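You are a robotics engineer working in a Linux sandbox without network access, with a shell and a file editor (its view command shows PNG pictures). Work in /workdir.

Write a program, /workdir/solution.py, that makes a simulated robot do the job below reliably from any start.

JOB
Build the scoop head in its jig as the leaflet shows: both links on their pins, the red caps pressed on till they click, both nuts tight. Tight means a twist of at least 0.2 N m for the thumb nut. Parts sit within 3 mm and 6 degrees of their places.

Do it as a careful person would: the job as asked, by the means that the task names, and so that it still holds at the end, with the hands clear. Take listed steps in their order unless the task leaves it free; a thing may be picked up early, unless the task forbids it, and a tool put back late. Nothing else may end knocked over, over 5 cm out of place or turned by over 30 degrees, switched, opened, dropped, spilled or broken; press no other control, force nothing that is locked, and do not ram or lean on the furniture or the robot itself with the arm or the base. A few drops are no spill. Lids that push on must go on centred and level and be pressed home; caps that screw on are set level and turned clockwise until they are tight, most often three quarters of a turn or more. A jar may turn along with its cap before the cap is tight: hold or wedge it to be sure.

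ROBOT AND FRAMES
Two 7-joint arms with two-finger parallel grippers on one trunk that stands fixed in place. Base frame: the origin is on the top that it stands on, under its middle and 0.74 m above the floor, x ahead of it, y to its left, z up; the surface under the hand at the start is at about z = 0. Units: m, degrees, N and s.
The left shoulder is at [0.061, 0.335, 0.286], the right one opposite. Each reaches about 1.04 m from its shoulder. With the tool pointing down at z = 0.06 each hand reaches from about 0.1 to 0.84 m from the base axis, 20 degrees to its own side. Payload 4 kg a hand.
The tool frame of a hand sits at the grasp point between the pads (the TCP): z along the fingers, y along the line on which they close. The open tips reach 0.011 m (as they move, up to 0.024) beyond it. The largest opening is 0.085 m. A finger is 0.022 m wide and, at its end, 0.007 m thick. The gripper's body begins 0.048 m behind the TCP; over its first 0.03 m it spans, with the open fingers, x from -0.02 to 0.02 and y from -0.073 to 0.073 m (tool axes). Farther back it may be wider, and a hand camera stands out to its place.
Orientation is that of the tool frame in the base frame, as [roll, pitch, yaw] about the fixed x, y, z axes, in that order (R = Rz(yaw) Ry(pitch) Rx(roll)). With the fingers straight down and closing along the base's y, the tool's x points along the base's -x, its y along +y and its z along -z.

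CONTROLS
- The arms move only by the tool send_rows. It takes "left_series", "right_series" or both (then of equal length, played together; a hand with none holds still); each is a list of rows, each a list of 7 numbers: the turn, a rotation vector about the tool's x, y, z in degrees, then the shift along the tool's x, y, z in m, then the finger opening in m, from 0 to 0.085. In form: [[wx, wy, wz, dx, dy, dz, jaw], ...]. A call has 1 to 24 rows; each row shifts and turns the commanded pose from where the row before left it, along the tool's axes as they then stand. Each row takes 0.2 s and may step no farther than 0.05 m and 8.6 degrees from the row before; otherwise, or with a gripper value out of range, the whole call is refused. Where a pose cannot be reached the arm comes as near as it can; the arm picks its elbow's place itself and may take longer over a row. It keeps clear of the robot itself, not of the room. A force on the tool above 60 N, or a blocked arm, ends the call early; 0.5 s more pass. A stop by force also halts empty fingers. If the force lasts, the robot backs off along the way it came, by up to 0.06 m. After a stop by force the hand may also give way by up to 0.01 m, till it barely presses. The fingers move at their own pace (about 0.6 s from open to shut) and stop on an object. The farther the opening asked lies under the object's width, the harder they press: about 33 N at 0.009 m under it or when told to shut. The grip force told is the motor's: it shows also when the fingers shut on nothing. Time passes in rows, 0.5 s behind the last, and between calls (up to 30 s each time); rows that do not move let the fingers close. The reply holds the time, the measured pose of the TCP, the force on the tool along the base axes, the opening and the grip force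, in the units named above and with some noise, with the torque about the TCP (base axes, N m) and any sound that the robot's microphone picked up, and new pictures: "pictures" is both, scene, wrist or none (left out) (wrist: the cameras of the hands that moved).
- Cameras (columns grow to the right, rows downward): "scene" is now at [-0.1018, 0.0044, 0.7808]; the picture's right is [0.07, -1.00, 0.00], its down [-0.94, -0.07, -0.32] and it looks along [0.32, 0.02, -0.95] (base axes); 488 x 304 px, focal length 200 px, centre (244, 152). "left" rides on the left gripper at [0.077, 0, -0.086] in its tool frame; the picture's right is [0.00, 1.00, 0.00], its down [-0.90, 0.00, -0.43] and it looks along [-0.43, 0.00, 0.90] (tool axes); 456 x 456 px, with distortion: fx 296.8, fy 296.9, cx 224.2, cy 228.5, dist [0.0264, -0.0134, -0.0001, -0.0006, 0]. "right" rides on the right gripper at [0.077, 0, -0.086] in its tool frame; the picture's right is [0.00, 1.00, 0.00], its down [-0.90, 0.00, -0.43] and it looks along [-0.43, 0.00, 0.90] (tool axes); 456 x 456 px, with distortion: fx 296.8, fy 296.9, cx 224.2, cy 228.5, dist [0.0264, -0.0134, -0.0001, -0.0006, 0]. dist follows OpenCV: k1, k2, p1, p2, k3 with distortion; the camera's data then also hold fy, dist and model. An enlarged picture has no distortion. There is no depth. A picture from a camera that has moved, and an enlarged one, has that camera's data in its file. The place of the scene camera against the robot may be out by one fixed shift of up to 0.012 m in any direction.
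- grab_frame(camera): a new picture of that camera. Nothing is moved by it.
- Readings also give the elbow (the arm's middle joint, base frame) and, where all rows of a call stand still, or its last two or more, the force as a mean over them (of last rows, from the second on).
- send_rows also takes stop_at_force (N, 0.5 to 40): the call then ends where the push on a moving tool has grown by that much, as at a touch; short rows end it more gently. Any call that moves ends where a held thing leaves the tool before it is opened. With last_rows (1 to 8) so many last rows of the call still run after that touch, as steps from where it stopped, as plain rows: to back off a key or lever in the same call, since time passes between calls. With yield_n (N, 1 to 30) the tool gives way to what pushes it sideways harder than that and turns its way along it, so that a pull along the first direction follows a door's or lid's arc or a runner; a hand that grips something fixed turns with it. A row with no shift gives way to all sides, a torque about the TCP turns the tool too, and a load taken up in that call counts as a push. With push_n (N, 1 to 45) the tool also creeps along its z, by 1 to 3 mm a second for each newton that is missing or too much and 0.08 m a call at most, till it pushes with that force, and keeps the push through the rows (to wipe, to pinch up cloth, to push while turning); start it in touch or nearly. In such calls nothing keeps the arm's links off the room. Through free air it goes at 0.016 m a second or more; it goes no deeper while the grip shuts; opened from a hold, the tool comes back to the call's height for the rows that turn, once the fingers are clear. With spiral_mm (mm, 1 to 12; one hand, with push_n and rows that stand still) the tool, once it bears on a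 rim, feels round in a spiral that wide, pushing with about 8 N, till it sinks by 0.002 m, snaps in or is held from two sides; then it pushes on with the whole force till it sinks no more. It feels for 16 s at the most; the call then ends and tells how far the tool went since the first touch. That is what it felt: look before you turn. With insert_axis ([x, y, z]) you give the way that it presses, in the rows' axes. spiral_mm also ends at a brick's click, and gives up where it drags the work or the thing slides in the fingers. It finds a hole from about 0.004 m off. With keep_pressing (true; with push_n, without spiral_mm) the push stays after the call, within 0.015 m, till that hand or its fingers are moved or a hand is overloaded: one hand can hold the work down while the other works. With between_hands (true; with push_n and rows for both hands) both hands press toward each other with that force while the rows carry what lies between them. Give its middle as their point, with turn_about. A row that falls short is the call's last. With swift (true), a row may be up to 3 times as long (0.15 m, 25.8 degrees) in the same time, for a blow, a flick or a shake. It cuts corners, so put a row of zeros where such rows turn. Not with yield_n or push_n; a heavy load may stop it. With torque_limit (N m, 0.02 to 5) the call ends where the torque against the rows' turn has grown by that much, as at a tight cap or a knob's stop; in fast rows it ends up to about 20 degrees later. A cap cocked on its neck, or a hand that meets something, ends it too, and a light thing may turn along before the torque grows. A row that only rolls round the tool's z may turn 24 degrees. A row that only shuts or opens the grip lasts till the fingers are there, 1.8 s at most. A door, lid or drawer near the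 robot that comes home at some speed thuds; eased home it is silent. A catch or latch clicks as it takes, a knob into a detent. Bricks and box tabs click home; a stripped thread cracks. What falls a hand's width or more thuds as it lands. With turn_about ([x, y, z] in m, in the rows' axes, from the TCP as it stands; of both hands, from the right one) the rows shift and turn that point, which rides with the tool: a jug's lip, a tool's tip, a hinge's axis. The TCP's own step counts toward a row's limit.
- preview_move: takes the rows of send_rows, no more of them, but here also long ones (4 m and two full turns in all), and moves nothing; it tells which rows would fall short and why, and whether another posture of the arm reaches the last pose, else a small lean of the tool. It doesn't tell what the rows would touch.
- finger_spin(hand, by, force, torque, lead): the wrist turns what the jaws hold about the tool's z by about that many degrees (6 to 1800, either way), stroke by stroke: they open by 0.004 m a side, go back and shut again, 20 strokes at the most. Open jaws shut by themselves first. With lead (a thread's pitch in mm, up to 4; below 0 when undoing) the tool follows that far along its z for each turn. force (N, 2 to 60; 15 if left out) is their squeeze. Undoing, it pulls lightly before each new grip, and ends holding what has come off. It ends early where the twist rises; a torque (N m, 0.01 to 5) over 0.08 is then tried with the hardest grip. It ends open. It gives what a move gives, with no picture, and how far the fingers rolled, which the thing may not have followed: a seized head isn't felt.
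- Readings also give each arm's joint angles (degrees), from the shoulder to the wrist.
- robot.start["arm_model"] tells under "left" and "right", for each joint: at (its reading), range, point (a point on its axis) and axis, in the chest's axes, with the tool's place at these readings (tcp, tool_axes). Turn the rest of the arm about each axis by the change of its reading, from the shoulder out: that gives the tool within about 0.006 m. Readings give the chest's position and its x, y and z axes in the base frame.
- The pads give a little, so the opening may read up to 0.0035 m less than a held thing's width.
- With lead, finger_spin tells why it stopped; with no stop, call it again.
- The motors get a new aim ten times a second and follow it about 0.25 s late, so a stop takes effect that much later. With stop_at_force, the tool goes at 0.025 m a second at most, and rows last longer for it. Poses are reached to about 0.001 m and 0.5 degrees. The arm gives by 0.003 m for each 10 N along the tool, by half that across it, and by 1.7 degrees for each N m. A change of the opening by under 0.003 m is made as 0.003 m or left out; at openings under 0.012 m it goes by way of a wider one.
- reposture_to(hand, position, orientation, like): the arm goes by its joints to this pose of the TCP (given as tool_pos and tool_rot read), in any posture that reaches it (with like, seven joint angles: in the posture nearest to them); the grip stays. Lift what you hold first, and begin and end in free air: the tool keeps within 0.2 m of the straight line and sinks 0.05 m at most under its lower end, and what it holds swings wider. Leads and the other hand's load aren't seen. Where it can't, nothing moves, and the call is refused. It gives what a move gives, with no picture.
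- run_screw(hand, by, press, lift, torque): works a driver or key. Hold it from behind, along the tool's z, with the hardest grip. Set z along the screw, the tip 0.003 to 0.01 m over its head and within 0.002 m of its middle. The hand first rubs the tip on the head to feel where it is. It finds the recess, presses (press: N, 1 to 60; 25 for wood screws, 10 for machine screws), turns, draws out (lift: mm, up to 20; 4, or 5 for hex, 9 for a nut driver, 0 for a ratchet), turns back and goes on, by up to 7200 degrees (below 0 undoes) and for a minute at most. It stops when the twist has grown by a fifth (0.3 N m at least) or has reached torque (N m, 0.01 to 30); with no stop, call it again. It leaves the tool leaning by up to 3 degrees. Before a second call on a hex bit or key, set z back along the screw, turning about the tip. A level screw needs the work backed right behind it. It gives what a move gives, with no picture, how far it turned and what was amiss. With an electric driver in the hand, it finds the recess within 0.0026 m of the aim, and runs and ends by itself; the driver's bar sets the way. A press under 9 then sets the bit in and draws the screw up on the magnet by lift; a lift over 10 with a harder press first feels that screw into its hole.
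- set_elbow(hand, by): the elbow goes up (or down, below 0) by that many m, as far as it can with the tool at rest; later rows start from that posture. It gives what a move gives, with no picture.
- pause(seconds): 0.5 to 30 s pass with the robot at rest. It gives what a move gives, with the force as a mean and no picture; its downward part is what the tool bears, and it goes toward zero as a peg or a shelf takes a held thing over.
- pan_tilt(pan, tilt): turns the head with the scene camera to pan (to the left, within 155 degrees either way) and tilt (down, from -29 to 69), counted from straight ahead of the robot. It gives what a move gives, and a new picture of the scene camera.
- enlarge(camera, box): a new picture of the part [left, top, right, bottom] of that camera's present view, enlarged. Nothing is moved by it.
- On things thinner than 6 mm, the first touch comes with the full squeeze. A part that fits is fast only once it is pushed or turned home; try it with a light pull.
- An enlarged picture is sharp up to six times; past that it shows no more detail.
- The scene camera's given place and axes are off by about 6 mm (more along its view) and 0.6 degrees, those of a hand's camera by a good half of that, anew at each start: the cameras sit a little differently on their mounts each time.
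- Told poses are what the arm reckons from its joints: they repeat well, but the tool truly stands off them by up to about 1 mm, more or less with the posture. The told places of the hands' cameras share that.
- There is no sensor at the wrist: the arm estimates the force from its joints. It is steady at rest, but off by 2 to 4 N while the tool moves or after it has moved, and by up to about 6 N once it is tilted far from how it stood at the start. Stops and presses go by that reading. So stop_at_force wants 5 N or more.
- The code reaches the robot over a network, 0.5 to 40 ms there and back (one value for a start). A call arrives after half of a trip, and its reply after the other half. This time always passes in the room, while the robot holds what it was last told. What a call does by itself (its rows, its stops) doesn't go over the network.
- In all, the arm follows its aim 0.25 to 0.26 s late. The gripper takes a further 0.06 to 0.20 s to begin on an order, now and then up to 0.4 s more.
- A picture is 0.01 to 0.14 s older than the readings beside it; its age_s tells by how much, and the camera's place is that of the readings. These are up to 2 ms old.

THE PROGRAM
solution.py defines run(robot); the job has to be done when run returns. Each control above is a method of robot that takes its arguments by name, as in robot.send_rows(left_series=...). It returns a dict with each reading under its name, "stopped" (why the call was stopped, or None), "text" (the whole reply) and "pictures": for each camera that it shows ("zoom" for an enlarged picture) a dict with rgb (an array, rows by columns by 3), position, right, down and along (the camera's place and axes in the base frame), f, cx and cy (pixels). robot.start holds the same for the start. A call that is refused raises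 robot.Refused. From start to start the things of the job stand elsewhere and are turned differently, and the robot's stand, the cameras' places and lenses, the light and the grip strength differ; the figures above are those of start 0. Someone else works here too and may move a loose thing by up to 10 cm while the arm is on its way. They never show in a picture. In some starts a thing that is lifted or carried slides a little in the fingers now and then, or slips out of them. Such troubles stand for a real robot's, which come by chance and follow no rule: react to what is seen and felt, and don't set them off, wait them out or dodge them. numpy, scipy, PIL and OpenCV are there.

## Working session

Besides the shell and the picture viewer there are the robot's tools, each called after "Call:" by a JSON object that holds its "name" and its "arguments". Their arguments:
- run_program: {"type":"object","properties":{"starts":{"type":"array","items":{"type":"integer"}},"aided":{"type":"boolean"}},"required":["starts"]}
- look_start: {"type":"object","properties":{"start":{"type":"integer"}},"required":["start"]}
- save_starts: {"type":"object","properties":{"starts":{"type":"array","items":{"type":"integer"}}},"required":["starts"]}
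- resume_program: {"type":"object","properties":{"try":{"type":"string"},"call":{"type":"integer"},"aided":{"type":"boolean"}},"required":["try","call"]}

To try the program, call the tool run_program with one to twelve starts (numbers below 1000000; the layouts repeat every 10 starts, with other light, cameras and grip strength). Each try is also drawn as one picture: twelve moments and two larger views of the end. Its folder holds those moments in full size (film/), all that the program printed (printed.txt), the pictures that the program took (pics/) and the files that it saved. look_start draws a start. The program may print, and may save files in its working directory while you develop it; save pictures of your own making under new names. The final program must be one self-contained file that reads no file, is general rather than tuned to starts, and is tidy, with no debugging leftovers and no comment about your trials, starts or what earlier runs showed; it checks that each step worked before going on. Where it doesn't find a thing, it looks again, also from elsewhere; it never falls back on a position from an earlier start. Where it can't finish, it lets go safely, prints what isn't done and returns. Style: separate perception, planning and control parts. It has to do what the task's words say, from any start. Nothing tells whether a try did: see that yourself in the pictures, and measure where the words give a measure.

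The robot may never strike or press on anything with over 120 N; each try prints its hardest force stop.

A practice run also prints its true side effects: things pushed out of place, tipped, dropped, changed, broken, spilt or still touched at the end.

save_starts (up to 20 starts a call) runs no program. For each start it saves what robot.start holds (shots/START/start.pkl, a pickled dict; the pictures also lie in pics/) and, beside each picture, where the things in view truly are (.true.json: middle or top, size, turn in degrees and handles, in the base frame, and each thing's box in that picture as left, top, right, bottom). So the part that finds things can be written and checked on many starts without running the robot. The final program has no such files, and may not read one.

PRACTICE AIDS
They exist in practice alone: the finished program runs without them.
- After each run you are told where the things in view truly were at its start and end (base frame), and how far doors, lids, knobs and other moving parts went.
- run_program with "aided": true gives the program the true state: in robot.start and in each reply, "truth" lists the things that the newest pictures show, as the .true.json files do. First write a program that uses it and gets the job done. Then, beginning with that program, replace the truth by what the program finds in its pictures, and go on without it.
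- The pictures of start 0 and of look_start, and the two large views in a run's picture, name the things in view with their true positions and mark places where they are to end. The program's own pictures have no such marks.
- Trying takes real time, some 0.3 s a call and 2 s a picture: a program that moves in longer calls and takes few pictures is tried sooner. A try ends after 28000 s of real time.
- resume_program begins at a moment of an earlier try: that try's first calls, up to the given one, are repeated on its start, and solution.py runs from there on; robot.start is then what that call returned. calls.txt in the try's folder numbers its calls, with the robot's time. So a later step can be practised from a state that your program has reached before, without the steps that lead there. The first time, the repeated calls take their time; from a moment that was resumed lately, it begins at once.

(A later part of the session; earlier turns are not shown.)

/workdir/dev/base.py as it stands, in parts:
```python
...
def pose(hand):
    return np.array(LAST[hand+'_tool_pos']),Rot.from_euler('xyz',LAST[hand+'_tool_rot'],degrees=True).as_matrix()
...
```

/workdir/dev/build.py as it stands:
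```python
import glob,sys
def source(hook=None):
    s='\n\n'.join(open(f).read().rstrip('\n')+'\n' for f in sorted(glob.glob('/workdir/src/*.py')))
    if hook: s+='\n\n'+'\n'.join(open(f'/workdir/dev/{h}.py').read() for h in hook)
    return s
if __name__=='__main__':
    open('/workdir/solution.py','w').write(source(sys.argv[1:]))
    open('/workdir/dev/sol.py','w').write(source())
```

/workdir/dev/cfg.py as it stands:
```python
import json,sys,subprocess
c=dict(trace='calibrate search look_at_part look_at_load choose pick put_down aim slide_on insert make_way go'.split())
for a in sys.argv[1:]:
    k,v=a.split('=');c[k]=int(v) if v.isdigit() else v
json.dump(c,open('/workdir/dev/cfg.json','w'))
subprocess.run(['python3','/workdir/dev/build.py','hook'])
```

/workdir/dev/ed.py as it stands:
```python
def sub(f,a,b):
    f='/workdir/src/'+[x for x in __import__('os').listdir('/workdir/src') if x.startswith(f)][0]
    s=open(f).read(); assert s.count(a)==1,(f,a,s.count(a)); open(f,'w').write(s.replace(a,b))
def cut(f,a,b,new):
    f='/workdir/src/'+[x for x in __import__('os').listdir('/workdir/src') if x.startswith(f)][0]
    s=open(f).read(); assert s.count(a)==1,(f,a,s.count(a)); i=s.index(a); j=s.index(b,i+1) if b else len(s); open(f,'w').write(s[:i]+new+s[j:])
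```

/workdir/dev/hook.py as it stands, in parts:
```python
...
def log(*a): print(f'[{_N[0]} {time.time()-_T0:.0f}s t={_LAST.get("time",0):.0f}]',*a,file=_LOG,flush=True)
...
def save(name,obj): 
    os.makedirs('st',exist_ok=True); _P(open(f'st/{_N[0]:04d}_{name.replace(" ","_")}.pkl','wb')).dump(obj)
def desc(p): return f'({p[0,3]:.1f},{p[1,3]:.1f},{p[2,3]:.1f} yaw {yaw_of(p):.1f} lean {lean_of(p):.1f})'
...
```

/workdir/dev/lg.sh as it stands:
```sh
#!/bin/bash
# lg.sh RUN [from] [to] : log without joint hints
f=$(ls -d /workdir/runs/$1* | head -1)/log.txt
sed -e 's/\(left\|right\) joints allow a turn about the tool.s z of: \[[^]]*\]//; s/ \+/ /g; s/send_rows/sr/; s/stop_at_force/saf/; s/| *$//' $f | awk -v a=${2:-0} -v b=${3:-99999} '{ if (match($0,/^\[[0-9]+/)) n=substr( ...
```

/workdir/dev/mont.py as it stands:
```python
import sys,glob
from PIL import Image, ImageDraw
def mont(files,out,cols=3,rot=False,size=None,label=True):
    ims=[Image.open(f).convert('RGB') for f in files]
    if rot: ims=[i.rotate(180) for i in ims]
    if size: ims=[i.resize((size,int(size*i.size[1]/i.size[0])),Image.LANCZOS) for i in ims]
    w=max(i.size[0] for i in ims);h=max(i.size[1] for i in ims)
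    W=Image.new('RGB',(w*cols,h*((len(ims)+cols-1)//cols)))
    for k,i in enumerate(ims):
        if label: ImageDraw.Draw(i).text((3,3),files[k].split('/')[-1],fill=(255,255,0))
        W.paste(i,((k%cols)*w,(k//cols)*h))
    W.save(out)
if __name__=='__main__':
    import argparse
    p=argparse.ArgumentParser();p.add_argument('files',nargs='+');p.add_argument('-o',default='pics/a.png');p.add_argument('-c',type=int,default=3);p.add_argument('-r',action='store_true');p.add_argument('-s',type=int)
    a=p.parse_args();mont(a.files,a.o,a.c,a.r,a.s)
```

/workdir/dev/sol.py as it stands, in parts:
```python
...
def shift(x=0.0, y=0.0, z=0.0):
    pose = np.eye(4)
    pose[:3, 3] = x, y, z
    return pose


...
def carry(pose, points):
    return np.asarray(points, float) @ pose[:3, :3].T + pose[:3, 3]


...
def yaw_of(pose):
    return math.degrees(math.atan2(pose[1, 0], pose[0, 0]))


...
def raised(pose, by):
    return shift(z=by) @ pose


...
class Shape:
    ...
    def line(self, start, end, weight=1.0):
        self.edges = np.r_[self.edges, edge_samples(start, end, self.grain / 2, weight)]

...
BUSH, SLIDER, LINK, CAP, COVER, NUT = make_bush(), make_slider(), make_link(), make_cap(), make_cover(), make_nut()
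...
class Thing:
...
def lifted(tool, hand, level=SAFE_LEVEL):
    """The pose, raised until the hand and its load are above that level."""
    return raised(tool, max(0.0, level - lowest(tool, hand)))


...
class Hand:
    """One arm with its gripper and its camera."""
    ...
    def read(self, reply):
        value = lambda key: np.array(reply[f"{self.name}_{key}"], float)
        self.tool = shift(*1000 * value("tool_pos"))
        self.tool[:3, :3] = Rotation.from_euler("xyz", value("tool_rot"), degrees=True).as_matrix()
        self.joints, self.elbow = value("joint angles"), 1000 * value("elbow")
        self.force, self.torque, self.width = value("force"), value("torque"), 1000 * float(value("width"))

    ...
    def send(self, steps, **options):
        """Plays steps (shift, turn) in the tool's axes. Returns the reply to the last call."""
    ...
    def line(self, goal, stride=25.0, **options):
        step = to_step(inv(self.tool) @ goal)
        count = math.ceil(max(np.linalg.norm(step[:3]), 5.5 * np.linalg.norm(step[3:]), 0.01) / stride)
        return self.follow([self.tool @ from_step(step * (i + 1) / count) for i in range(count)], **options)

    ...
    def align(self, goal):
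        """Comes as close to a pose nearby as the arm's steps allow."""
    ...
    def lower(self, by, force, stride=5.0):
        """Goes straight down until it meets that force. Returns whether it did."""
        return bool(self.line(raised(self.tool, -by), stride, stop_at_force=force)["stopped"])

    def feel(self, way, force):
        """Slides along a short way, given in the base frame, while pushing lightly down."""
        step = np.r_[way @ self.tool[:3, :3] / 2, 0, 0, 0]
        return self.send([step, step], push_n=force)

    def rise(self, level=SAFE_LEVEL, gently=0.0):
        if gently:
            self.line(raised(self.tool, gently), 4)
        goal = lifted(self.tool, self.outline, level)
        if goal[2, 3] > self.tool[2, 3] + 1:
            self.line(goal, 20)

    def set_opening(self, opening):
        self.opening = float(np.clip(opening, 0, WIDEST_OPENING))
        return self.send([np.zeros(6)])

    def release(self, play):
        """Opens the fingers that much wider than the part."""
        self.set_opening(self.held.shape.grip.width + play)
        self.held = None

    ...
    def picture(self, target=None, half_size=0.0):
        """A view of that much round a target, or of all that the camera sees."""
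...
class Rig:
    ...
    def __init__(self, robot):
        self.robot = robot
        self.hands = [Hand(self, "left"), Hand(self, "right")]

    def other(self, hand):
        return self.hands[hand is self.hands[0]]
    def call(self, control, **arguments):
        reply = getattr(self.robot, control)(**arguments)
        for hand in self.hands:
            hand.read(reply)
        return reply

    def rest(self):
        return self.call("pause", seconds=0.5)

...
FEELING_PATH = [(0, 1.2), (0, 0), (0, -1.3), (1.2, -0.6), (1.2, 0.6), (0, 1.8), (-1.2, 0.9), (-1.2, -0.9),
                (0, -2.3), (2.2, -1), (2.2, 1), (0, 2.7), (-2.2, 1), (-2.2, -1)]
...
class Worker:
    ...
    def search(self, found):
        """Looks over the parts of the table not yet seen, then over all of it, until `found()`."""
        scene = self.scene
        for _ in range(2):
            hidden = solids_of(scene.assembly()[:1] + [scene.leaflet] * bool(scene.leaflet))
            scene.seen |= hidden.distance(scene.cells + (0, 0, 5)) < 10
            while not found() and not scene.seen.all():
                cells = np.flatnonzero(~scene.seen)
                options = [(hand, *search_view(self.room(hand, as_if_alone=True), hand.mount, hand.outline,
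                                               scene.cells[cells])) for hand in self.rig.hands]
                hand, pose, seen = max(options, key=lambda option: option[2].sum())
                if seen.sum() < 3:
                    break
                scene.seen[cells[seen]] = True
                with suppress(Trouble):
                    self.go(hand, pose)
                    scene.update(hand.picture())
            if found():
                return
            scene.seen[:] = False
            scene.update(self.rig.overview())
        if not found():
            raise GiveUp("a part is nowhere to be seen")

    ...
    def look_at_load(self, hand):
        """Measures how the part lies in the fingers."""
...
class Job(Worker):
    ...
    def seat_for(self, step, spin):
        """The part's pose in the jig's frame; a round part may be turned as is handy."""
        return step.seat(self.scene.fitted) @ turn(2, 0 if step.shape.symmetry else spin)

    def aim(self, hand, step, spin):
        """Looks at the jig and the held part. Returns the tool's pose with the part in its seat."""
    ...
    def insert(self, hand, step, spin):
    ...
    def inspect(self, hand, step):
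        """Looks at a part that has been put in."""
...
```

```bash
cd /workdir && W=330 dev/lg.sh 019 296 | grep -v '^right_\|^left_\|^chest\|^head' | head -80; ls runs/019*/ov
```

```text
[296 215s t=0] aim right left cap 
[296 215s t=0] go right (262.9,54.6,140.1 yaw -60.0 lean 180.0)
[297 217s t=425] . sr r 4 [262.3 54. 140.3] [-179.8 0.1 -60.1] w 14.0 F [0.7 0.5 0.9] 
[298 218s t=425] look_at_load right
[299 219s t=425] fit cap [299] (263.1,54.6,111.3 yaw -60.1 lean 0.3) d [-0.28 0.91 -0.97 0.04 -0.16 -0. ] sup 0.89
[299 219s t=425] fit jig [298, 299] (227.3,75.2,-0.2 yaw -90.1 lean 0.0) d [ 0.31 0.52 -0.17 0.01 -0. -0.07] sup 0.72
[299 219s t=425] fit left jaw [298, 299] (241.4,74.7,21.9 yaw -89.0 lean 0.0) d [ 0.14 0.22 -0.12 -0.02 0.02 0.2 ] sup 0.68
[299 219s t=425] fit right jaw [298, 299] (213.3,75.3,21.5 yaw -89.5 lean 0.1) d [-0.15 0.04 0.01 -0. -0.01 0.15] sup 0.74
[299 219s t=425] fit slider [298, 299] (229.0,119.8,51.8 yaw -88.6 lean 0.0) d [ 0.15 0.31 -0.03 -0. -0. 0.25] sup 0.79
[300 221s t=426] . sr r 1 [263.7 54.8 140. ] [179.6 0.3 -60.1] w 14.0 F [-0.4 0.5 0.4] 
[301 223s t=427] . sr r 3 [262.3 53.3 110.7] [-179.9 0. -60.1] w 14.0 F [-0.8 -0.8 1. ] 
[302 225s t=428] . sr r 1 [264. 53.5 111.4] [-179.9 0.1 -60.2] w 14.0 F [-1.5 -0.4 0.6] 
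[303 226s t=429] . sr r 1 [262.9 53.1 109.8] [-179.9 0.1 -60.1] w 14.0 F [-0.2 1.1 1. ] 
[304 227s t=430] . sr r 1 [262.9 53.2 111.2] [-179.9 0.1 -60.1] w 14.0 F [-0.4 1.6 0.8] 
[304 227s t=430] goal (263.1,53.4,97.8 yaw -60.1 lean 179.8)
[305 231s t=431] . sr r 9 {'saf': 6} [263.2 53.7 106.8] [-179.9 0.1 -60.1] w 14.0 F [ 1. -0.6 1.9] | stopped in row 6 (right hand): the force on the tool changed by as much as was asked; the commanded pose now lies on the row's line, as far along as the tool got
[305 231s t=431] h 8.99903606401486 2]

stopped in row 6 (right hand): the force on the tool changed by as much as was asked; the commanded pose now lies on the row's line, as far along as the tool got
[306 234s t=432] . pause r {'seconds': 0.5} [263.2 53.5 107. ] [-179.9 0.1 -60.1] w 14.0 F [ 0.2 -0.3 0.9] 
[306 234s t=432] h 9.199036064014848
[307 240s t=434] . sr r 7 {'saf': 6} [262.4 53.9 99.1] [-179.9 0.1 -60.1] w 14.0 F [ 0.2 -0.5 3.4] | stopped in row 7 (right hand): the force on the tool changed by as much as was asked; the commanded pose now lies on the row's line, as far along as the tool got
[307 240s t=434] h 1.2990360640148424 .1]

stopped in row 7 (right hand): the force on the tool changed by as much as was asked; the commanded pose now lies on the row's line, as far along as the tool got
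[308 243s t=435] . pause r {'seconds': 0.5} [262.4 53.7 99.2] [-179.8 0.2 -60.1] w 14.0 F [-0.7 2.3 2.7] 
[308 243s t=435] h 1.399036064014851
[309 247s t=437] . sr r 3 {'saf': 8} [262.1 54.2 98.4] [-180. 0.2 -60.1] w 14.0 F [-2.7 2.6 0. ] | heard: snap stopped in row 3 (right hand): the force on the tool changed by as much as was asked; the commanded pose now lies on the row's line, as far along as the tool got
[309 247s t=437] h 0.5990360640148538 lbow: [0.1669, -0.134, 0.642]

heard: snap
stopped in row 3 (right hand): the force on the tool changed by as much as was asked; the commanded pose now lies on the row's line, as far along as the tool got
[310 250s t=438] . pause r {'seconds': 0.5} [262.3 54.3 98.5] [-179.9 0.2 -60.1] w 14.0 F [-2.9 2.7 -0.3] 
[310 250s t=438] h 0.6990360640148481
[311 253s t=439] . sr r 3 {'saf': 10} [262.3 54.4 97.9] [-179.8 0.2 -60.1] w 14.0 F [-3.9 0.3 9.3] 
[311 253s t=439] h 0.09903606401485376 3.9, 0.3, 9.3]

[312 257s t=440] . pause r {'seconds': 0.5} [262.3 54.4 97.9] [-179.8 0.2 -60.1] w 14.0 F [-3.8 0.2 9.3] 
[312 257s t=440] h 0.09903606401485376
[313 260s t=441] . sr r 3 {'saf': 10} [262.5 54.6 97.9] [-179.8 0.2 -60.1] w 14.0 F [-4.8 -2. 17.5] 
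[313 260s t=441] h 0.09903606401485376 8, -2.0, 17.5]

[314 264s t=442] . pause r {'seconds': 0.5} [262.5 54.7 97.9] [-179.8 0.2 -60.1] w 14.0 F [-4.7 -1.9 17.6] 
[314 264s t=442] h 0.09903606401485376
[314 264s t=442] look_at_load right
[315 265s t=442] fit cap [315] (263.2,55.7,68.2 yaw -60.1 lean 0.3) d [-0.33 0.03 -0.68 -0.02 0.07 -0. ] sup 0.82
[316 268s t=444] . sr r 1 [262.8 54.6 97.7] [-180. 0.1 -60.1] w 20.0 F [0.1 0. 1.3] 
[317 270s t=445] . sr r 4 [262.7 52.9 105.8] [-179.9 0.1 -60.1] w 20.0 F [-0.3 0.1 -1.5] 
[318 271s t=446] . sr r 2 [263.1 53.6 136.4] [-179.9 0.1 -60.1] w 20.0 F [-0.7 0.8 -0.8] 
[318 271s t=446] go right (250.6,80.4,155.0 yaw -60.1 lean 179.9)
[319 272s t=446] . sr r 1 [249.9 79.3 154.3] [180. 0. -60.2] w 20.0 F [-0.7 -0.2 1.3] 
[320 273s t=446] fit jig [320] (227.3,75.4,-0.1 yaw -89.9 lean 0.0) d [-0.23 -0.06 0.16 -0. -0. 0.16] sup 0.82
[320 273s t=446] fit left jaw [320] (241.4,75.0,22.0 yaw -90.7 lean 0.0) d [-0.06 0.01 0.02 -0. -0.01 -1.91] sup 0.67
[320 273s t=446] fit right jaw [320] (213.3,75.6,21.7 yaw -91.0 lean 0.1) d [-0.08 0. -0. -0. -0.01 -1.59] sup 0.93
[320 273s t=446] fit slider [320] (228.5,120.1,52.0 yaw -88.2 lean 0.0) d [-0.05 -0.24 0.01 -0. 0. 0.19] sup 0.89
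[320 273s t=446] fit cap [320] (262.9,54.2,70.0 yaw -59.9 lean 0.1) d [-0.27 -0.78 1.06 0.02 0.05 0. ] sup 0.92
0299_cap.png
0299_jig.png
0299_left_jaw.png
0299_right_jaw.png
0299_slider.png
0315_cap.png
0320_cap.png
0320_jig.png
0320_left_jaw.png
0320_right_jaw.png
0320_slider.png
```

```bash
cd /workdir && python3 dev/mont.py runs/019*/ov/0299_cap.png runs/019*/ov/0315_cap.png runs/019*/ov/0320_cap.png runs/019*/ov/0320_left_jaw.png -c 2 -s 600 -o pics/a.png
```

```text
(no output)
```

View /workdir/pics/a.png

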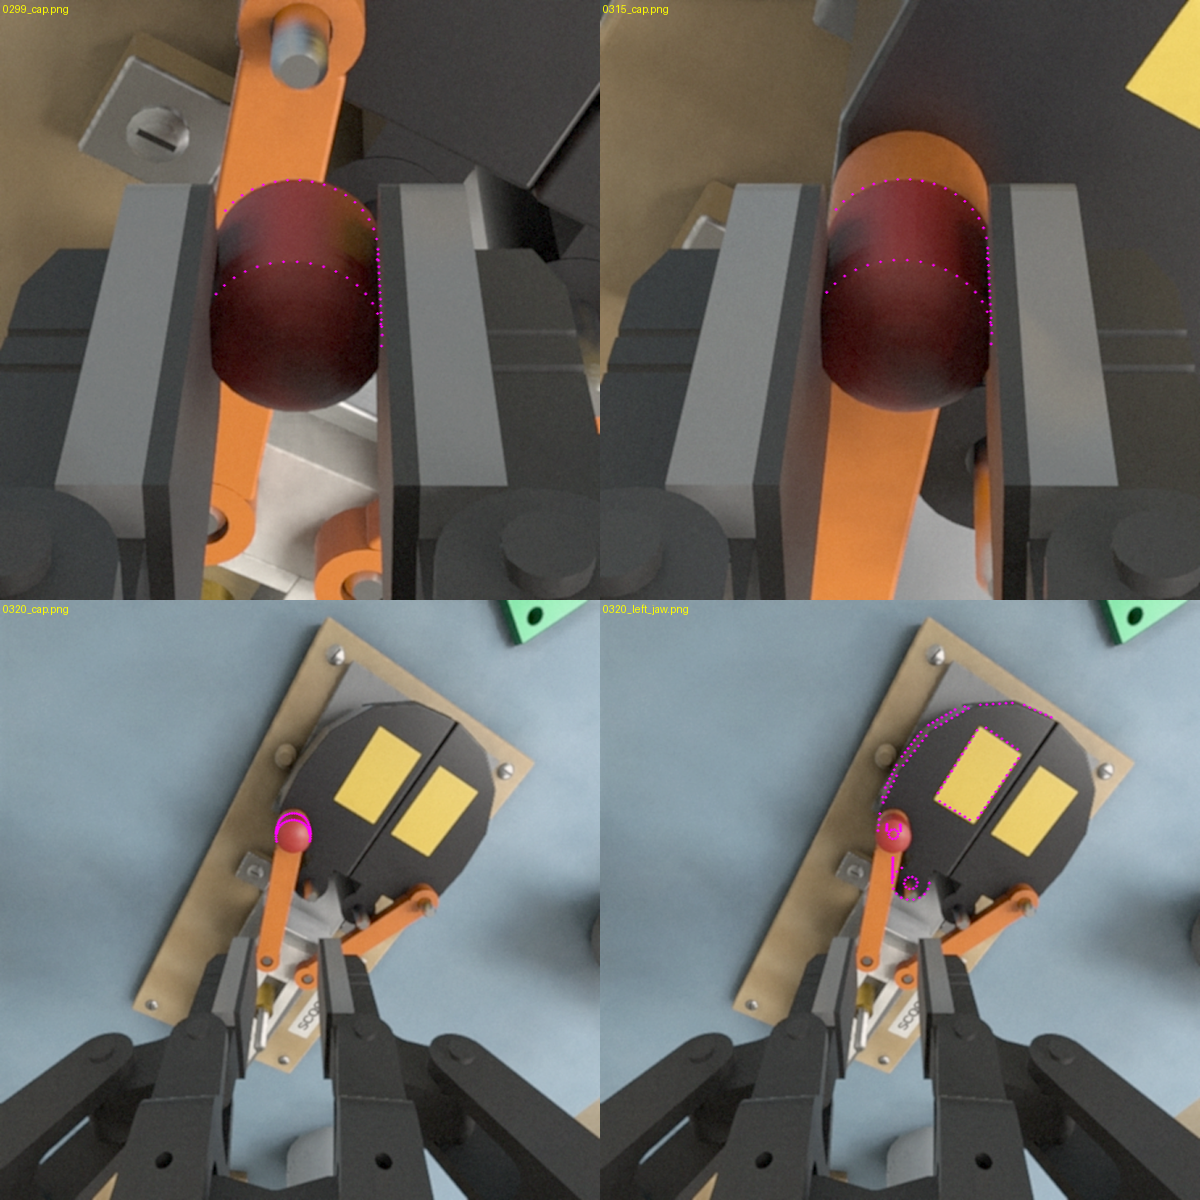

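```bash
cd /workdir/dev && cat > /tmp/e.py <<'E'
from ed import *
sub('60','''        self.hands = [Hand(self, "left"), Hand(self, "right")]
''','''        self.hands = [Hand(self, "left"), Hand(self, "right")]
        self.heard = ""
''')
sub('60','''            hand.read(reply)
        return reply
''','''            hand.read(reply)
        self.heard += "".join(line for line in reply["text"].splitlines() if line.startswith("heard"))
        return reply
''')
sub('70','''        scene = self.scene
        self.insert(hand, step, spin)
        seat = self.seat_for(step, spin)
''','''        scene = self.scene
        self.rig.heard = ""
        self.insert(hand, step, spin)
        seat = self.seat_for(step, spin)
        if step.shape is CAP:
            for _ in range(3):
                if "snap" not in self.rig.heard:
                    hand.lower(5, 12, 1.5)
''')
E
python3 /tmp/e.py 2>&1 || (cp /tmp/e.py ./_e.py && python3 _e.py); cd .. && python3 dev/cfg.py resume=/workdir/runs/018_start0/st/0296_held_left_cap.pkl "hold=front nut"
```

```text
Traceback (most recent call last):
  File "/tmp/e.py", line 1, in <module>
    from ed import *
ModuleNotFoundError: No module named 'ed'
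```

Call:
{"name": "resume_program", "arguments": {"try": "018_start0", "call": 296}}

```text
start 0: the program ran to its end; ended at 509 s after 77 calls; force stops 0; side effects: sh nut0 is still touched; picture: runs/020_start0/film.png
truly, at the start (base frame, m): scoop jaw middle [0.278, 0.311, 0.029], turned -98.0 degrees; scoop jaw middle [0.003, -0.108, 0.029], turned -117.0 degrees; link middle [0.212, -0.262, 0.019], turned -94.0 degrees; slider middle [0.367, 0.056, 0.009], turned -160.0 degrees; cover plate middle [0.258, -0.123, 0.004], turned -117.0 degrees; pin cap middle [0.336, 0.169, 0.007], turned -156.0 degrees; thumb nut middle [0.394, 0.396, 0.009], turned -18.0 degrees; pin cap middle [0.236, -0.092, 0.015], turned 13.0 degrees; thumb nut middle [0.413, -0.381, 0.009], turned -111.0 degrees; scoop leaflet middle [0.559, 0.092, 0.133], turned -94.0 degrees; parts board middle [0.181, 0.483, 0.009], turned -70.0 degrees; insulating tape middle [0.622, 0.545, 0.01], turned -90.0 degrees
truly, at the end (base frame, m): scoop jaw middle [0.203, 0.034, 0.051], turned -1.0 degrees; link middle [0.204, 0.087, 0.066], turned 68.0 degrees; scoop jaw middle [0.25, 0.033, 0.051], turned -2.0 degrees; link middle [0.252, 0.087, 0.066], turned -72.0 degrees; slider middle [0.227, 0.171, 0.061], turned 2.0 degrees; cover plate middle [0.228, 0.141, 0.075], turned 0.0 degrees; pin cap middle [0.263, 0.053, 0.078], turned -156.0 degrees; thumb nut middle [0.394, 0.397, 0.121], turned -18.0 degrees; thumb nut middle [0.413, -0.381, 0.009], turned -111.0 degrees; scoop leaflet middle [0.559, 0.092, 0.133], turned -94.0 degrees; parts board middle [0.181, 0.483, 0.009], turned -70.0 degrees; parts board middle [0.269, -0.265, 0.009], turned -94.0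 degrees; safety goggles middle [0.592, -0.365, 0.037], turned -105.0 degrees
front nut: the nut is not where it was
halt
calls 373 real 118 sim 509.1
```

```bash
cd /workdir && W=200 dev/lg.sh 020 296 | grep -v 'fit .* jaw\|fit slider' | head -150
```

```text
[296 2s t=0] insert right left cap 
[296 2s t=0] aim right left cap 
[296 2s t=0] go right (262.9,54.6,140.1 yaw -60.0 lean 180.0)
[297 5s t=425] . sr r 4 [262.3 54.8 140.5] [-179.8 0.1 -60.1] w 14.0 F [0.4 0.6 1.1] 
[298 6s t=425] look_at_load right
[299 7s t=425] fit cap [299] (263.3,55.2,111.8 yaw -60.1 lean 0.2) d [-0.06 0.95 -0.64 -0.1 -0.05 0. ] sup 0.84
[299 7s t=425] fit jig [298, 299] (227.4,75.1,-0.2 yaw -90.0 lean 0.0) d [ 0.4 0.61 -0.08 0.01 -0.01 -0.03] sup 0.73
[300 8s t=426] . sr r 1 [263.9 53.9 140.1] [-179.9 0.1 -60.2] w 14.0 F [-0.3 0.8 0.1] 
[301 9s t=427] . sr r 3 [262.1 53.3 109.6] [-180. 0. -60.2] w 14.0 F [0. 1.3 0.7] 
[302 10s t=428] . sr r 1 [263.5 53.2 111.9] [-179.9 0. -60.2] w 14.0 F [-0.8 2. 0.5] 
[303 12s t=429] . sr r 1 [263.5 53.5 110.4] [-179.9 0. -60.1] w 14.0 F [-0.8 1.2 1. ] 
[303 12s t=429] slide_on right left cap (262.9,53.5,97.6 yaw -60.0 lean 179.9)
[304 14s t=430] . sr r 6 {'saf': 8} [263.8 53.9 106.9] [-179.9 0. -60.2] w 14.0 F [-0.2 1.9 2.5] | stopped in row 4 (right hand): the force on the tool changed by as much as was asked; the commanded p
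[305 16s t=431] . sr r 2 {'push_n': 6} [263.9 54. 106.9] [-179.9 0.1 -60.1] w 14.0 F [-0.1 0.3 5. ] 
[306 18s t=432] . sr r 2 {'push_n': 6} [263.6 54.1 106.7] [-179.8 0.1 -60.2] w 14.0 F [1.1 1.5 2.5] 
[307 21s t=433] . sr r 2 {'push_n': 6} [261.5 53.7 101. ] [-179.9 0. -60.1] w 14.0 F [ 0.9 -0.2 1. ] 
[308 25s t=434] . sr r 3 {'saf': 12} [262.2 54.1 98.7] [-179.8 0.1 -60.2] w 14.0 F [-0.6 -2.1 11.3] 
[309 29s t=436] . sr r 4 {'saf': 12} [262.2 54.3 97.9] [-179.7 0.1 -60.2] w 14.0 F [ 0.3 -3. 17.4] | heard: snap
[310 32s t=437] . sr r 1 [262.1 54.2 97.9] [-179.8 0.1 -60.2] w 20.0 F [0.7 0.3 0.1] 
[311 34s t=439] . sr r 4 [261.5 53.3 106.3] [-179.8 0.1 -60.2] w 20.0 F [-0.5 0. -0.1] 
[312 35s t=440] . sr r 2 [261.7 53.3 136.3] [-179.8 0.1 -60.2] w 20.0 F [-1. 0.2 -1.3] 
[312 35s t=440] go right (250.5,80.3,155.1 yaw -60.2 lean 179.8)
[313 35s t=440] . sr r 1 [250.9 80.5 154.3] [-179.8 0. -60.2] w 20.0 F [-0.3 0. 3. ] 
[314 36s t=440] fit jig [314] (227.6,75.5,0.0 yaw -89.9 lean 0.0) d [-0.43 0.14 0.16 -0.01 -0. 0.12] sup 0.85
[314 37s t=440] fit cap [314] (263.1,54.1,70.0 yaw -59.9 lean 0.1) d [-0.15 -0.99 1.02 0.04 0.05 0. ] sup 0.91
[314 37s t=440] search 
[314 37s t=440] === STEP right cap
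[314 37s t=440] search 
[314 37s t=440] choose (20.3,-36.5,69.0 yaw 0.0 lean 0.0) 
[314 37s t=440] choose -> right cap at (236.8,-92.3,7.8 yaw 0.0 lean 0.1) grasp (236.8,-92.3,35.2 yaw -75.0 lean 179.9) open 26.0 merit 30 direct True goal (191.1,55.2,69.0 yaw -59.9 lean 0.0) 0.2s
[314 37s t=440] look_at_part right 
[314 37s t=440] go right (235.1,-77.5,147.1 yaw -75.0 lean 179.9)
[315 39s t=442] . sr r 4 [235.5 -78.3 148. ] [179.9 0.6 -74.7] w 20.0 F [-0.3 0.6 0.6] 
[316 40s t=442] update 0.1 s board 269,-265,-1; board 180,482,-0; nut 392,396,0; nut 391,7,-0; cover 259,-122,-1; cap 237,-92,9
[316 40s t=442] choose (20.3,-36.5,69.0 yaw 0.0 lean 0.0) 
[316 40s t=442] choose -> right cap at (236.6,-91.8,8.8 yaw 0.0 lean 0.3) grasp (236.7,-91.9,36.2 yaw -75.0 lean 179.7) open 26.0 merit 30 direct True goal (191.1,55.2,69.0 yaw -59.9 lean 0.0) 0.2s
[316 40s t=442] pick right 
[316 40s t=442] go right (236.7,-91.9,136.0 yaw -75.0 lean 179.7)
[317 41s t=444] . sr r 1 [236.9 -91.3 135.2] [179.6 -0.1 -75.1] w 25.9 F [-1.4 0.6 1.2] 
[318 43s t=445] . sr r 4 [236. -91.6 58.4] [-180. 0.6 -75.1] w 25.9 F [0.9 0.2 0.1] 
[319 44s t=445] fit cap [316, 319] (236.5,-89.9,4.8 yaw 0.0 lean 0.0) d [ 0.63 -0.52 4.8 -0. 0.01 -0. ] sup 0.68
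[319 44s t=445] fit cap [316, 319] (236.9,-91.6,8.2 yaw 0.0 lean 0.0) d [ 0.42 -0.09 0.21 0. 0. 0. ] sup 0.92
[320 45s t=446] . sr r 1 [237.6 -91.6 56.6] [179.9 0. -75.1] w 25.9 F [ 0. -0.2 1.5] 
[321 45s t=447] . sr r 1 [236.3 -91.5 57. ] [179.9 0.1 -75.1] w 25.9 F [-0.3 -0.3 1.2] 
[322 47s t=448] . sr r 5 {'saf': 8} [236.1 -92.4 34.9] [179.9 0. -75.1] w 25.9 F [-0.5 0.2 2.7] 
[323 48s t=449] . sr r 1 [236.1 -91.9 35. ] [179.9 0. -75.1] w 14.0 F [-0.3 0.3 2.4] 
[324 50s t=451] . sr r 3 [236. -91.6 43. ] [179.9 0. -75.1] w 14.0 F [ 0. 0.2 -0.7] 
[325 53s t=453] . sr r 5 [236. -91.5 140.1] [179.9 0.1 -75.1] w 14.0 F [-0.2 -0.3 -0.9] 
[325 53s t=453] insert right right cap 
[325 53s t=453] aim right right cap 
[325 53s t=453] go right (191.1,55.1,138.8 yaw -59.9 lean 180.0)
[326 56s t=455] . sr r 5 [191.2 55. 137.7] [180. -0.1 -59.9] w 14.0 F [-0.9 -1. 0.8] 
[327 57s t=455] look_at_load right
[328 58s t=455] fit cap [328] (192.3,54.9,110.0 yaw -59.9 lean 0.3) d [ 0.53 0.9 -0.88 -0.1 -0.02 0. ] sup 0.85
[328 58s t=455] fit jig [327, 328] (227.1,75.6,-0.2 yaw -90.1 lean 0.0) d [-0.07 -0.48 -0.18 -0.02 -0.02 -0.17] sup 0.77
[329 59s t=456] . sr r 1 [190.3 55. 139.8] [180. -0.1 -59.9] w 14.0 F [-0.5 1.5 -0.4] 
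[330 61s t=458] . sr r 4 [189. 54.7 109.8] [-179.9 0.2 -59.9] w 14.0 F [0.6 1.2 1.9] 
[331 62s t=458] . sr r 1 [190.2 55. 109.8] [-179.9 0.3 -59.9] w 14.0 F [0.2 1.3 2.3] 
[331 62s t=458] slide_on right right cap (189.8,55.0,96.5 yaw -60.1 lean 179.9)
[332 66s t=460] . sr r 6 {'saf': 8} [190.1 55.4 97.9] [-179.9 0.2 -59.9] w 14.0 F [-0.2 -0.3 1. ] | heard: snap stopped in row 6 (right hand): the force on the tool changed by as much as was asked; th
[333 68s t=461] . sr r 1 [190.2 55.5 98.1] [-179.9 0.3 -59.9] w 20.0 F [-0.2 -0.3 1.5] 
[334 69s t=462] . sr r 4 [190.8 54.9 114.5] [-179.9 0.3 -59.9] w 20.0 F [1.7 0. 1.4] 
[335 70s t=463] . sr r 2 [190.5 55.1 135.9] [-179.9 0.3 -59.9] w 20.0 F [-0.1 -0.4 -0.5] 
[335 70s t=463] go right (177.7,81.1,155.1 yaw -59.9 lean 179.7)
[336 71s t=464] . sr r 1 [177.6 81.2 155.7] [-179.8 0.2 -59.9] w 20.0 F [1.1 0. 1. ] 
[337 72s t=464] fit jig [337] (226.8,75.2,-0.2 yaw -90.0 lean 0.0) d [ 0.38 -0.24 0.02 -0. -0.01 0.07] sup 0.82
[337 72s t=464] fit cap [337] (190.5,55.6,68.7 yaw -60.0 lean 0.1) d [-0.95 0.34 -0.11 -0.08 0.11 0. ] sup 0.92
[337 72s t=464] === STEP cover
[337 72s t=464] search 
[337 72s t=464] choose (0.0,0.0,71.0 yaw 0.0 lean 0.0) 
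[337 72s t=464] choose -> right cover at (200.3,-91.6,-1.1 yaw 152.6 lean 0.1) grasp (259.0,-122.0,22.2 yaw -27.4 lean 179.9) open 57.8 merit 26 direct True goal (226.8,75.2,70.8 yaw -90.0 lean 0.0) 0
[337 72s t=464] look_at_part right 
[337 72s t=464] go right (235.8,-106.7,140.1 yaw -27.4 lean 179.9)
[338 74s t=466] . sr r 5 [ 235. -107.1 138.9] [179.8 0.4 -27.5] w 20.0 F [-0.8 2.1 0.2] 
[339 75s t=466] update 0.1 s board 180,482,-0; nut 392,396,0; nut 391,7,-0; board 270,-264,0; cover 259,-122,-1
[339 75s t=466] choose (0.0,0.0,71.0 yaw 0.0 lean 0.0) 
[339 75s t=466] choose -> right cover at (199.9,-92.1,-1.1 yaw 153.1 lean 0.1) grasp (258.7,-121.9,22.4 yaw -26.9 lean 179.9) open 57.8 merit 26 direct True goal (226.8,75.2,70.8 yaw -90.0 lean 0.0) 0
[339 75s t=466] pick right 
[339 75s t=466] go right (258.7,-121.9,131.5 yaw -26.9 lean 179.9)
[340 76s t=468] . sr r 1 [ 258.7 -121.6 131.8] [-179.9 0. -27. ] w 58.0 F [-0.9 1.3 0.7] 
[341 77s t=469] . sr r 5 [ 258.8 -122.5 38.4] [-180. 0.1 -26.9] w 58.0 F [-0.4 0.3 1.2] 
[342 78s t=469] fit cover [339, 342] (199.7,-92.0,-1.3 yaw 153.0 lean 0.0) d [ 0.45 -0.02 -1.28 -0. 0.02 -0.09] sup 0.81
[342 79s t=469] fit cover [339, 342] (201.4,-91.4,5.4 yaw 152.8 lean 0.0) d [ 0.88 -1.36 -2.58 -0. -0.01 -0.35] sup 0.46
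[343 79s t=470] . sr r 1 [ 259. -121.6 38.8] [-179.9 0. -26.9] w 58.0 F [-0.2 -0.2 1.5] 
[344 81s t=472] . sr r 4 {'saf': 8} [ 258.9 -121.7 22. ] [-179.9 0. -26.9] w 58.0 F [ 0.9 -0.3 0.5] 
[345 82s t=473] . sr r 1 [ 258.6 -121.5 22. ] [-179.9 0. -26.9] w 46.1 F [0.8 0.3 0.7] 
[346 83s t=474] . sr r 2 [ 259.4 -121.3 29.8] [-179.9 0. -26.9] w 46.1 F [ 0.4 1.1 -2.2] 
[347 85s t=476] . sr r 6 [ 258.6 -121.4 135.5] [-179.9 0.1 -26.9] w 46.1 F [ 0.4 1.4 -1.6] 
[347 85s t=476] insert right cover 
[347 85s t=476] aim right cover 
[347 85s t=476] go right (226.8,141.1,135.3 yaw 90.0 lean 180.0)
[348 88s t=478] . sr r 10 [264.7 13.1 134.6] [179.7 0.2 34.5] w 46.1 F [-1.5 0.1 -1.6] 
[349 90s t=481] . sr r 9 [227.4 141.4 136.1] [180. 0.1 90. ] w 46.1 F [ 0.6 -0.6 -0.9] 
[350 92s t=483] . reposture_to r [228.1 141.6 136. ] [179.8 0.3 90.1] w 46.1 F [ 0.1 0. -0.4] 
[351 92s t=483] look_at_load right
[352 93s t=483] fit cover [352] (227.7,75.2,113.3 yaw -89.9 lean 0.6) d [ 0.44 -0.59 0.34 0.04 -0.33 0.05] sup 0.93
[352 93s t=483] fit jig [351, 352] (226.9,75.9,0.0 yaw -89.9 lean 0.0) d [-0.65 0.03 0.18 -0. 0.01 0.14] sup 0.94
[353 94s t=484] . sr r 1 [227.2 141.4 136. ] [-179.6 -0.5 90.1] w 46.1 F [-0.7 2.1 0. ] 
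[354 95s t=485] . sr r 2 [227.1 142.3 122.9] [179.9 -0.4 90.1] w 46.1 F [0.6 1.3 0. ] 
[354 95s t=485] slide_on right cover (227.4,142.1,94.3 yaw 90.1 lean 179.7)
[355 97s t=488] . sr r 11 {'saf': 8} [227. 141.9 93. ] [179.9 -0.5 90.1] w 46.1 F [-0.9 -0.3 4.8] 
[356 98s t=489] . sr r 1 [227.2 142. 90.9] [179.9 -0.5 90.1] w 52.4 F [-0.5 0.4 2.8] 
[357 99s t=490] . sr r 4 [227. 142.3 107.4] [179.9 -0.5 90.1] w 52.4 F [ 1.7 -0.2 -0.9] 
[358 100s t=491] . sr r 2 [227.4 142.3 132.4] [179.9 -0.5 90.1] w 52.4 F [-1.1 -0.9 -1.6] 
[358 100s t=491] go right (223.7,99.2,158.9 yaw 90.1 lean 179.5)
[359 101s t=492] . sr r 2 [223.2 99.4 159. ] [179.9 -0.5 90. ] w 52.4 F [0.5 1.9 0.4] 
[360 102s t=492] fit jig [360] (226.9,75.5,-0.0 yaw -89.9 lean 0.0) d [ 0.34 0.03 -0.07 0. -0. -0.06] sup 0.91
[360 102s t=492] fit cover [360] (226.8,76.0,69.7 yaw -90.1 lean 0.0) d [-0.46 -0.06 -1.25 0.04 0.02 -0.13] sup 0.96
[360 102s t=492] === STEP front nut
[360 102s t=492] search 
[360 102s t=492] choose (-75.0,0.0,79.0 yaw 0.0 lean 0.0) 
[360 102s t=492] choose -> right nut at (391.1,7.4,-0.4 yaw -0.0 lean 0.1) grasp (391.1,7.4,29.5 yaw 30.0 lean 179.9) open 38.5 merit 38 direct True goal (226.8,150.5,78.9 yaw -44.9 lean 0.0) 0.3s
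[360 102s t=492] look_at_part right 
[360 102s t=492] go right (377.4,1.0,147.6 yaw 30.0 lean 180.0)
[361 104s t=496] . sr r 8 [376.5 1. 148. ] [179.7 0.3 30.1] w 52.4 F [-0.3 1.3 0.8] 
[362 105s t=496] update 0.1 s board 180,482,-0; nut 392,396,0; board 270,-264,0
[362 105s t=496] !! Trouble the nut is not where it was
[362 105s t=496] === STEP front nut
[362 105s t=496] search 
[362 105s t=496] choose (-75.0,0.0,79.0 yaw 0.0 lean 0.0) 
[362 105s t=496] choose -> left nut at (391.8,396.5,0.2 yaw -0.0 lean 0.1) grasp (391.7,396.5,30.1 yaw -0.0 lean 179.9) open 38.5 merit 27 direct True goal (226.8,150.5,78.9 yaw -89.9 lean 0.0) 0.2s
[362 105s t=496] look_at_part left 
[362 105s t=496] go left (373.5,393.3,142.5 yaw 0.0 lean 180.0)
[363 107s t=499] . sr l 10 [373.5 392.7 143. ] [-180. 0. -0.2] w 19.6 F [ 0.6 1. -0.9] 
[364 108s t=499] update 0.0 s board 180,482,-0; board 270,-264,0; nut 394,396,-0
[364 108s t=499] choose (-75.0,0.0,79.0 yaw 0.0 lean 0.0) 
[364 108s t=499] choose -> left nut at (394.1,396.0,-0.0 yaw -0.0 lean 0.0) grasp (394.1,396.0,29.8 yaw -30.0 lean 180.0) open 38.5 merit 28 direct True goal (226.8,150.5,78.9 yaw -89.9 lean 0.0) 0.2s
[364 108s t=499] pick left 
[364 108s t=499] go left (394.1,396.0,134.7 yaw -30.0 lean 180.0)
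[365 109s t=500] . sr l 4 [394. 396.6 133.8] [-180. 0. -29.8] w 38.3 F [-0.1 2. -0.1] 
[366 110s t=502] . sr l 5 [393. 395.8 52.2] [180. 0.1 -29.7] w 38.3 F [0.3 0.9 0.2] 
[367 111s t=502] fit nut [364, 367] (394.1,396.0,0.3 yaw -0.0 lean 0.0) d [-0.01 0. 0.29 -0. -0. 0. ] sup 0.75
[367 111s t=502] fit nut [364, 367] (395.1,395.5,2.4 yaw 0.0 lean 0.0) d [-0.97 -0.46 -5.57 0. -0. 0. ] sup 0.64
[368 112s t=503] . sr l 1 [395.2 396.1 52.4] [-180. 0.1 -30.2] w 38.3 F [0.3 2.4 0. ] 
[369 112s t=504] . sr l 1 [393.7 395.9 52.2] [-180. 0.1 -30.2] w 38.3 F [-0.1 2.6 0.4] 
[370 113s t=505] . sr l 5 {'saf': 8} [394.2 395.9 30.8] [180. 0.1 -30.3] w 38.3 F [-0.6 2.5 -0.5] 
[371 114s t=506] . sr l 1 [394.1 395.9 30.6] [180. 0.1 -30.3] w 25.6 F [-0.7 2.4 -0.6] 
[372 115s t=507] . sr l 2 [393.9 395.9 38.3] [180. 0.1 -30.2] w 25.6 F [ 0.4 1.3 -1.3] 
[373 118s t=509] . sr l 6 [394.6 396.4 142.5] [180. 0.1 -30.2] w 25.6 F [ 0.3 0.2 -0.3] 
```

```bash
cd /workdir && cat > dev/x1.py <<'E'
spin=seat
goal=job.aim(hand,step,spin)
hand.line(lifted(goal,hand.outline),20)
hand.align(raised(goal,step.entry-job.seat_for(step,spin)[2,3]+3))
log('goal',desc(goal))
hand.lower(hand.tool[2,3]-goal[2,3]+2,6,2)
log('h',hand.tool[2,3]-goal[2,3])
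for way in np.diff(FEELING_PATH[:4], axis=0, prepend=0):
    hand.feel(job.scene.jig.pose[:3, :2] @ way, 6)
    log('h',hand.tool[2,3]-goal[2,3])
hand.line(shift(*(goal[:2,3]-hand.tool[:2,3]),1)@hand.tool)
job.look_at_load(hand)
save('nut',(job,hand,step.name,spin))
for i in range(4):
    r=job.rig.call('finger_spin',hand=hand.name,by=1800,force=15,torque=0.3,lead=1.0)
    log('h',hand.tool[2,3]-goal[2,3],{k:v for k,v in r.items() if not k.startswith(('left_','right_','chest','text'))})
    hand.picture(carry(goal@hand.held.pose,NUT.centre),30)
    if 'tight' in r['text'] or r['stopped']: break
hand.release(8)
hand.rise(gently=16)
job.scene.fitted[step.name]=Thing(step.shape,job.seat_for(step,spin))
job.inspect(hand,step)
E
python3 dev/cfg.py resume=/workdir/runs/020_start0/st/0373_held_front_nut.pkl exec=/workdir/dev/x1.py
```

```text
(no output)
```

Call:
{"name": "resume_program", "arguments": {"try": "020_start0", "call": 373}}

```text
start 0: the program ran to its end; ended at 701 s after 24 calls; force stops 0; side effects: none; picture: runs/021_start0/film.png
truly, at the start (base frame, m): scoop jaw middle [0.278, 0.311, 0.029], turned -98.0 degrees; scoop jaw middle [0.003, -0.108, 0.029], turned -117.0 degrees; link middle [0.212, -0.262, 0.019], turned -94.0 degrees; slider middle [0.367, 0.056, 0.009], turned -160.0 degrees; cover plate middle [0.258, -0.123, 0.004], turned -117.0 degrees; pin cap middle [0.336, 0.169, 0.007], turned -156.0 degrees; thumb nut middle [0.394, 0.396, 0.009], turned -18.0 degrees; pin cap middle [0.236, -0.092, 0.015], turned 13.0 degrees; thumb nut middle [0.413, -0.381, 0.009], turned -111.0 degrees; scoop leaflet middle [0.559, 0.092, 0.133], turned -94.0 degrees; parts board middle [0.181, 0.483, 0.009], turned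 -70.0 degrees; insulating tape middle [0.622, 0.545, 0.01], turned -90.0 degrees
truly, at the end (base frame, m): scoop jaw middle [0.203, 0.034, 0.051], turned -1.0 degrees; link middle [0.204, 0.087, 0.066], turned 68.0 degrees; scoop jaw middle [0.25, 0.033, 0.051], turned -2.0 degrees; link middle [0.252, 0.087, 0.066], turned -72.0 degrees; slider middle [0.227, 0.171, 0.061], turned 2.0 degrees; cover plate middle [0.228, 0.142, 0.075], turned 0.0 degrees; pin cap middle [0.263, 0.053, 0.078], turned -156.0 degrees; thumb nut middle [0.227, 0.15, 0.088], turned -98.0 degrees; thumb nut middle [0.413, -0.381, 0.009], turned -111.0 degrees; scoop leaflet middle [0.559, 0.092, 0.133], turned -94.0 degrees; parts board middle [0.269, -0.265, 0.009], turned -94.0 degrees; parts board middle [0.181, 0.483, 0.009], turned -70.0 degrees; safety goggles middle [0.592, -0.365, 0.037], turned -105.0 degrees
calls 397 real 283 sim 701.1
```

```bash
cd /workdir && W=700 dev/lg.sh 021 373 | grep -v 'fit .* jaw\|fit slider' | head -150
```

```text
[373 91s t=0] aim left front nut 
[373 91s t=0] go left (226.8,150.5,142.3 yaw -89.9 lean 179.9)
[374 94s t=512] . sr l 11 [225.3 150.9 141.7] [180. 0.3 -89.8] w 25.6 F [1.9 0.7 0.8] 
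[375 95s t=512] look_at_load left
[376 95s t=512] fit nut [376] (226.1,151.3,110.8 yaw -89.8 lean 0.1) d [-0.23 0.79 -0.57 -0.06 -0.09 -0. ] sup 0.39
[376 95s t=512] fit jig [375, 376] (227.2,75.0,0.2 yaw -90.2 lean 0.1) d [ 0.55 0.32 0.3 -0.07 -0.02 -0.31] sup 0.99
[377 96s t=513] . sr l 1 [227.3 148.3 142.2] [179.9 0.3 -90.4] w 25.6 F [ 0.6 1.4 -0.4] 
[378 97s t=514] . sr l 2 [227.1 150.4 130.7] [179.9 0.3 -90.4] w 25.6 F [1.5 1.5 1.5] 
[379 98s t=514] . sr l 1 [226.9 149.6 131. ] [180. 0.3 -90.4] w 25.6 F [1.6 0.9 0.6] 
[379 98s t=514] goal (226.8,149.7,110.1 yaw -90.2 lean 179.8)
[380 101s t=517] . sr l 12 {'saf': 6} [226.9 149.2 115.3] [179.9 0.3 -90.4] w 25.6 F [0.2 1.8 0.6] | stopped in row 10 (left hand): the force on the tool changed by as much as was asked; the commanded pose now lies on the row's line, as far along as the tool got
[380 101s t=517] h 5.199725442079597
[381 102s t=518] . sr l 2 {'push_n': 6} [227. 149.2 115.2] [179.9 0.3 -90.5] w 25.6 F [-3. 2.1 7.3] 
[381 102s t=518] h 5.0997254420796025
[382 103s t=519] . sr l 2 {'push_n': 6} [226.9 149.2 115.2] [179.9 0.3 -90.4] w 25.6 F [-0.4 2.3 3.9] 
[382 103s t=519] h 5.0997254420796025
[383 104s t=520] . sr l 2 {'push_n': 6} [226.9 149.2 115.2] [180. 0.3 -90.4] w 25.6 F [1.7 3.5 6.6] 
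[383 104s t=520] h 5.0997254420796025
[384 105s t=521] . sr l 2 {'push_n': 6} [226.9 149.1 115.2] [180. 0.4 -90.3] w 25.6 F [2.1 5.4 6.8] 
[384 105s t=521] h 5.0997254420796025
[385 106s t=521] . sr l 1 [226.9 149.2 115.2] [180. 0.3 -90.4] w 25.6 F [2.1 3.1 3.5] 
[385 106s t=521] look_at_load left
[386 106s t=521] fit nut [386] (227.7,149.4,84.4 yaw -90.3 lean 0.1) d [ 0.12 0.03 0.12 -0. 0.08 -0. ] sup 0.48
[387 166s t=586] . finger_spin l {'by': 1800, 'force': 15, 'torque': 0.3, 'lead': 1.0} [227.2 149.4 112.5] [-179.8 0.4 49.5] w 38.9 F [-0.2 2.7 0.4] | fingers rolled: 940.0 strokes: 6
[387 166s t=586] h 2.3997254420795997 {'stopped': None, 'time': 586.3, 'head pan, tilt': [4.3, 71.2], 'fingers rolled': 940.0, 'strokes': 6, 'pictures': {}}
[389 234s t=657] . finger_spin l {'by': 1800, 'force': 15, 'torque': 0.3, 'lead': 1.0} [227.4 150.3 111. ] [-180. -0.3 59.1] w 38.9 F [-0.2 1.3 -0.8] | fingers rolled: 890.0 strokes: 6
[389 234s t=657] h 0.8997254420795997 {'stopped': None, 'time': 657.3, 'head pan, tilt': [4.3, 71.2], 'fingers rolled': 890.0, 'strokes': 6, 'pictures': {}}
[391 277s t=697] . finger_spin l {'by': 1800, 'force': 15, 'torque': 0.3, 'lead': 1.0} [226.9 149.7 110. ] [179.2 -0.2 127.7] w 38.9 F [0.5 1.4 0.7] | fingers rolled: 321.0 strokes: 4 stopped: the twist at the wrist rose to the torque asked for
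[391 277s t=697] h -0.1002745579204003 {'stopped': 'the twist at the wrist rose to the torque asked for', 'time': 696.6, 'head pan, tilt': [4.3, 71.2], 'fingers rolled': 321.0, 'strokes': 4, 'pictures': {}}
[393 279s t=698] . sr l 1 [226.9 149.7 109.9] [179.2 -0.2 127.7] w 34.7 F [0.5 1.4 0.7] 
[394 280s t=699] . sr l 4 [227. 149.4 126.5] [179.2 -0.2 127.7] w 34.7 F [2.9 0.9 0.2] 
[395 281s t=700] . sr l 1 [227. 149.8 135.7] [179.2 -0.2 127.7] w 34.7 F [ 1. 0.9 -0.3] 
[395 281s t=700] go left (229.4,116.1,168.5 yaw 90.0 lean 180.0)
[396 282s t=701] . sr l 5 [229.7 115.2 168.4] [-180. 0.1 90.1] w 34.7 F [ 0.2 0.9 -0.9] 
[397 283s t=701] fit jig [397] (227.0,74.4,0.3 yaw -90.2 lean 0.1) d [ 0.6 -0.21 0.09 0. 0. 0.07] sup 0.95
[397 283s t=701] fit nut [397] (226.9,150.2,79.3 yaw -90.2 lean 0.1) d [-0.78 -0.37 -0.03 0.02 -0.02 0. ] sup 0.68
```

```bash
cd /workdir && cat > dev/x1.py <<'E'
r=job.rig.rest(); log('T',hand.torque,hand.joints)
hand.set_opening(34)
r=job.rig.rest(); log('T',hand.torque,hand.joints)
hand.picture(hand.tool[:3,3]+(0,0,-20),22)
r=hand.set_opening(0); log('T',hand.torque,r['left_gripper_force'])
for i in range(8):
    hand.send([np.array([0,0,0,0,0,0.5 if i<4 else 2.0])]); log('T',hand.torque,yaw_of(hand.tool))
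hand.picture(hand.tool[:3,3]+(0,0,-20),22)
for i in range(4):
    hand.send([np.array([0,0,0,0,0,8.0])]); log('T',hand.torque,yaw_of(hand.tool))
hand.picture(hand.tool[:3,3]+(0,0,-20),22)
hand.set_opening(34)
hand.picture(hand.tool[:3,3]+(0,0,-20),22)
for t in (0.45,0.7,1.2):
    r=job.rig.call('finger_spin',hand=hand.name,by=200,force=15,torque=t,lead=1.0)
    log('T',hand.torque)
hand.rise(gently=16)
E
ls runs/021*/st | grep nut.pkl; python3 dev/cfg.py resume=/workdir/runs/021_start0/st/0386_nut.pkl exec=/workdir/dev/x1.py
```

```text
0376_fit_nut.pkl
0386_fit_nut.pkl
0386_nut.pkl
0397_fit_nut.pkl
```

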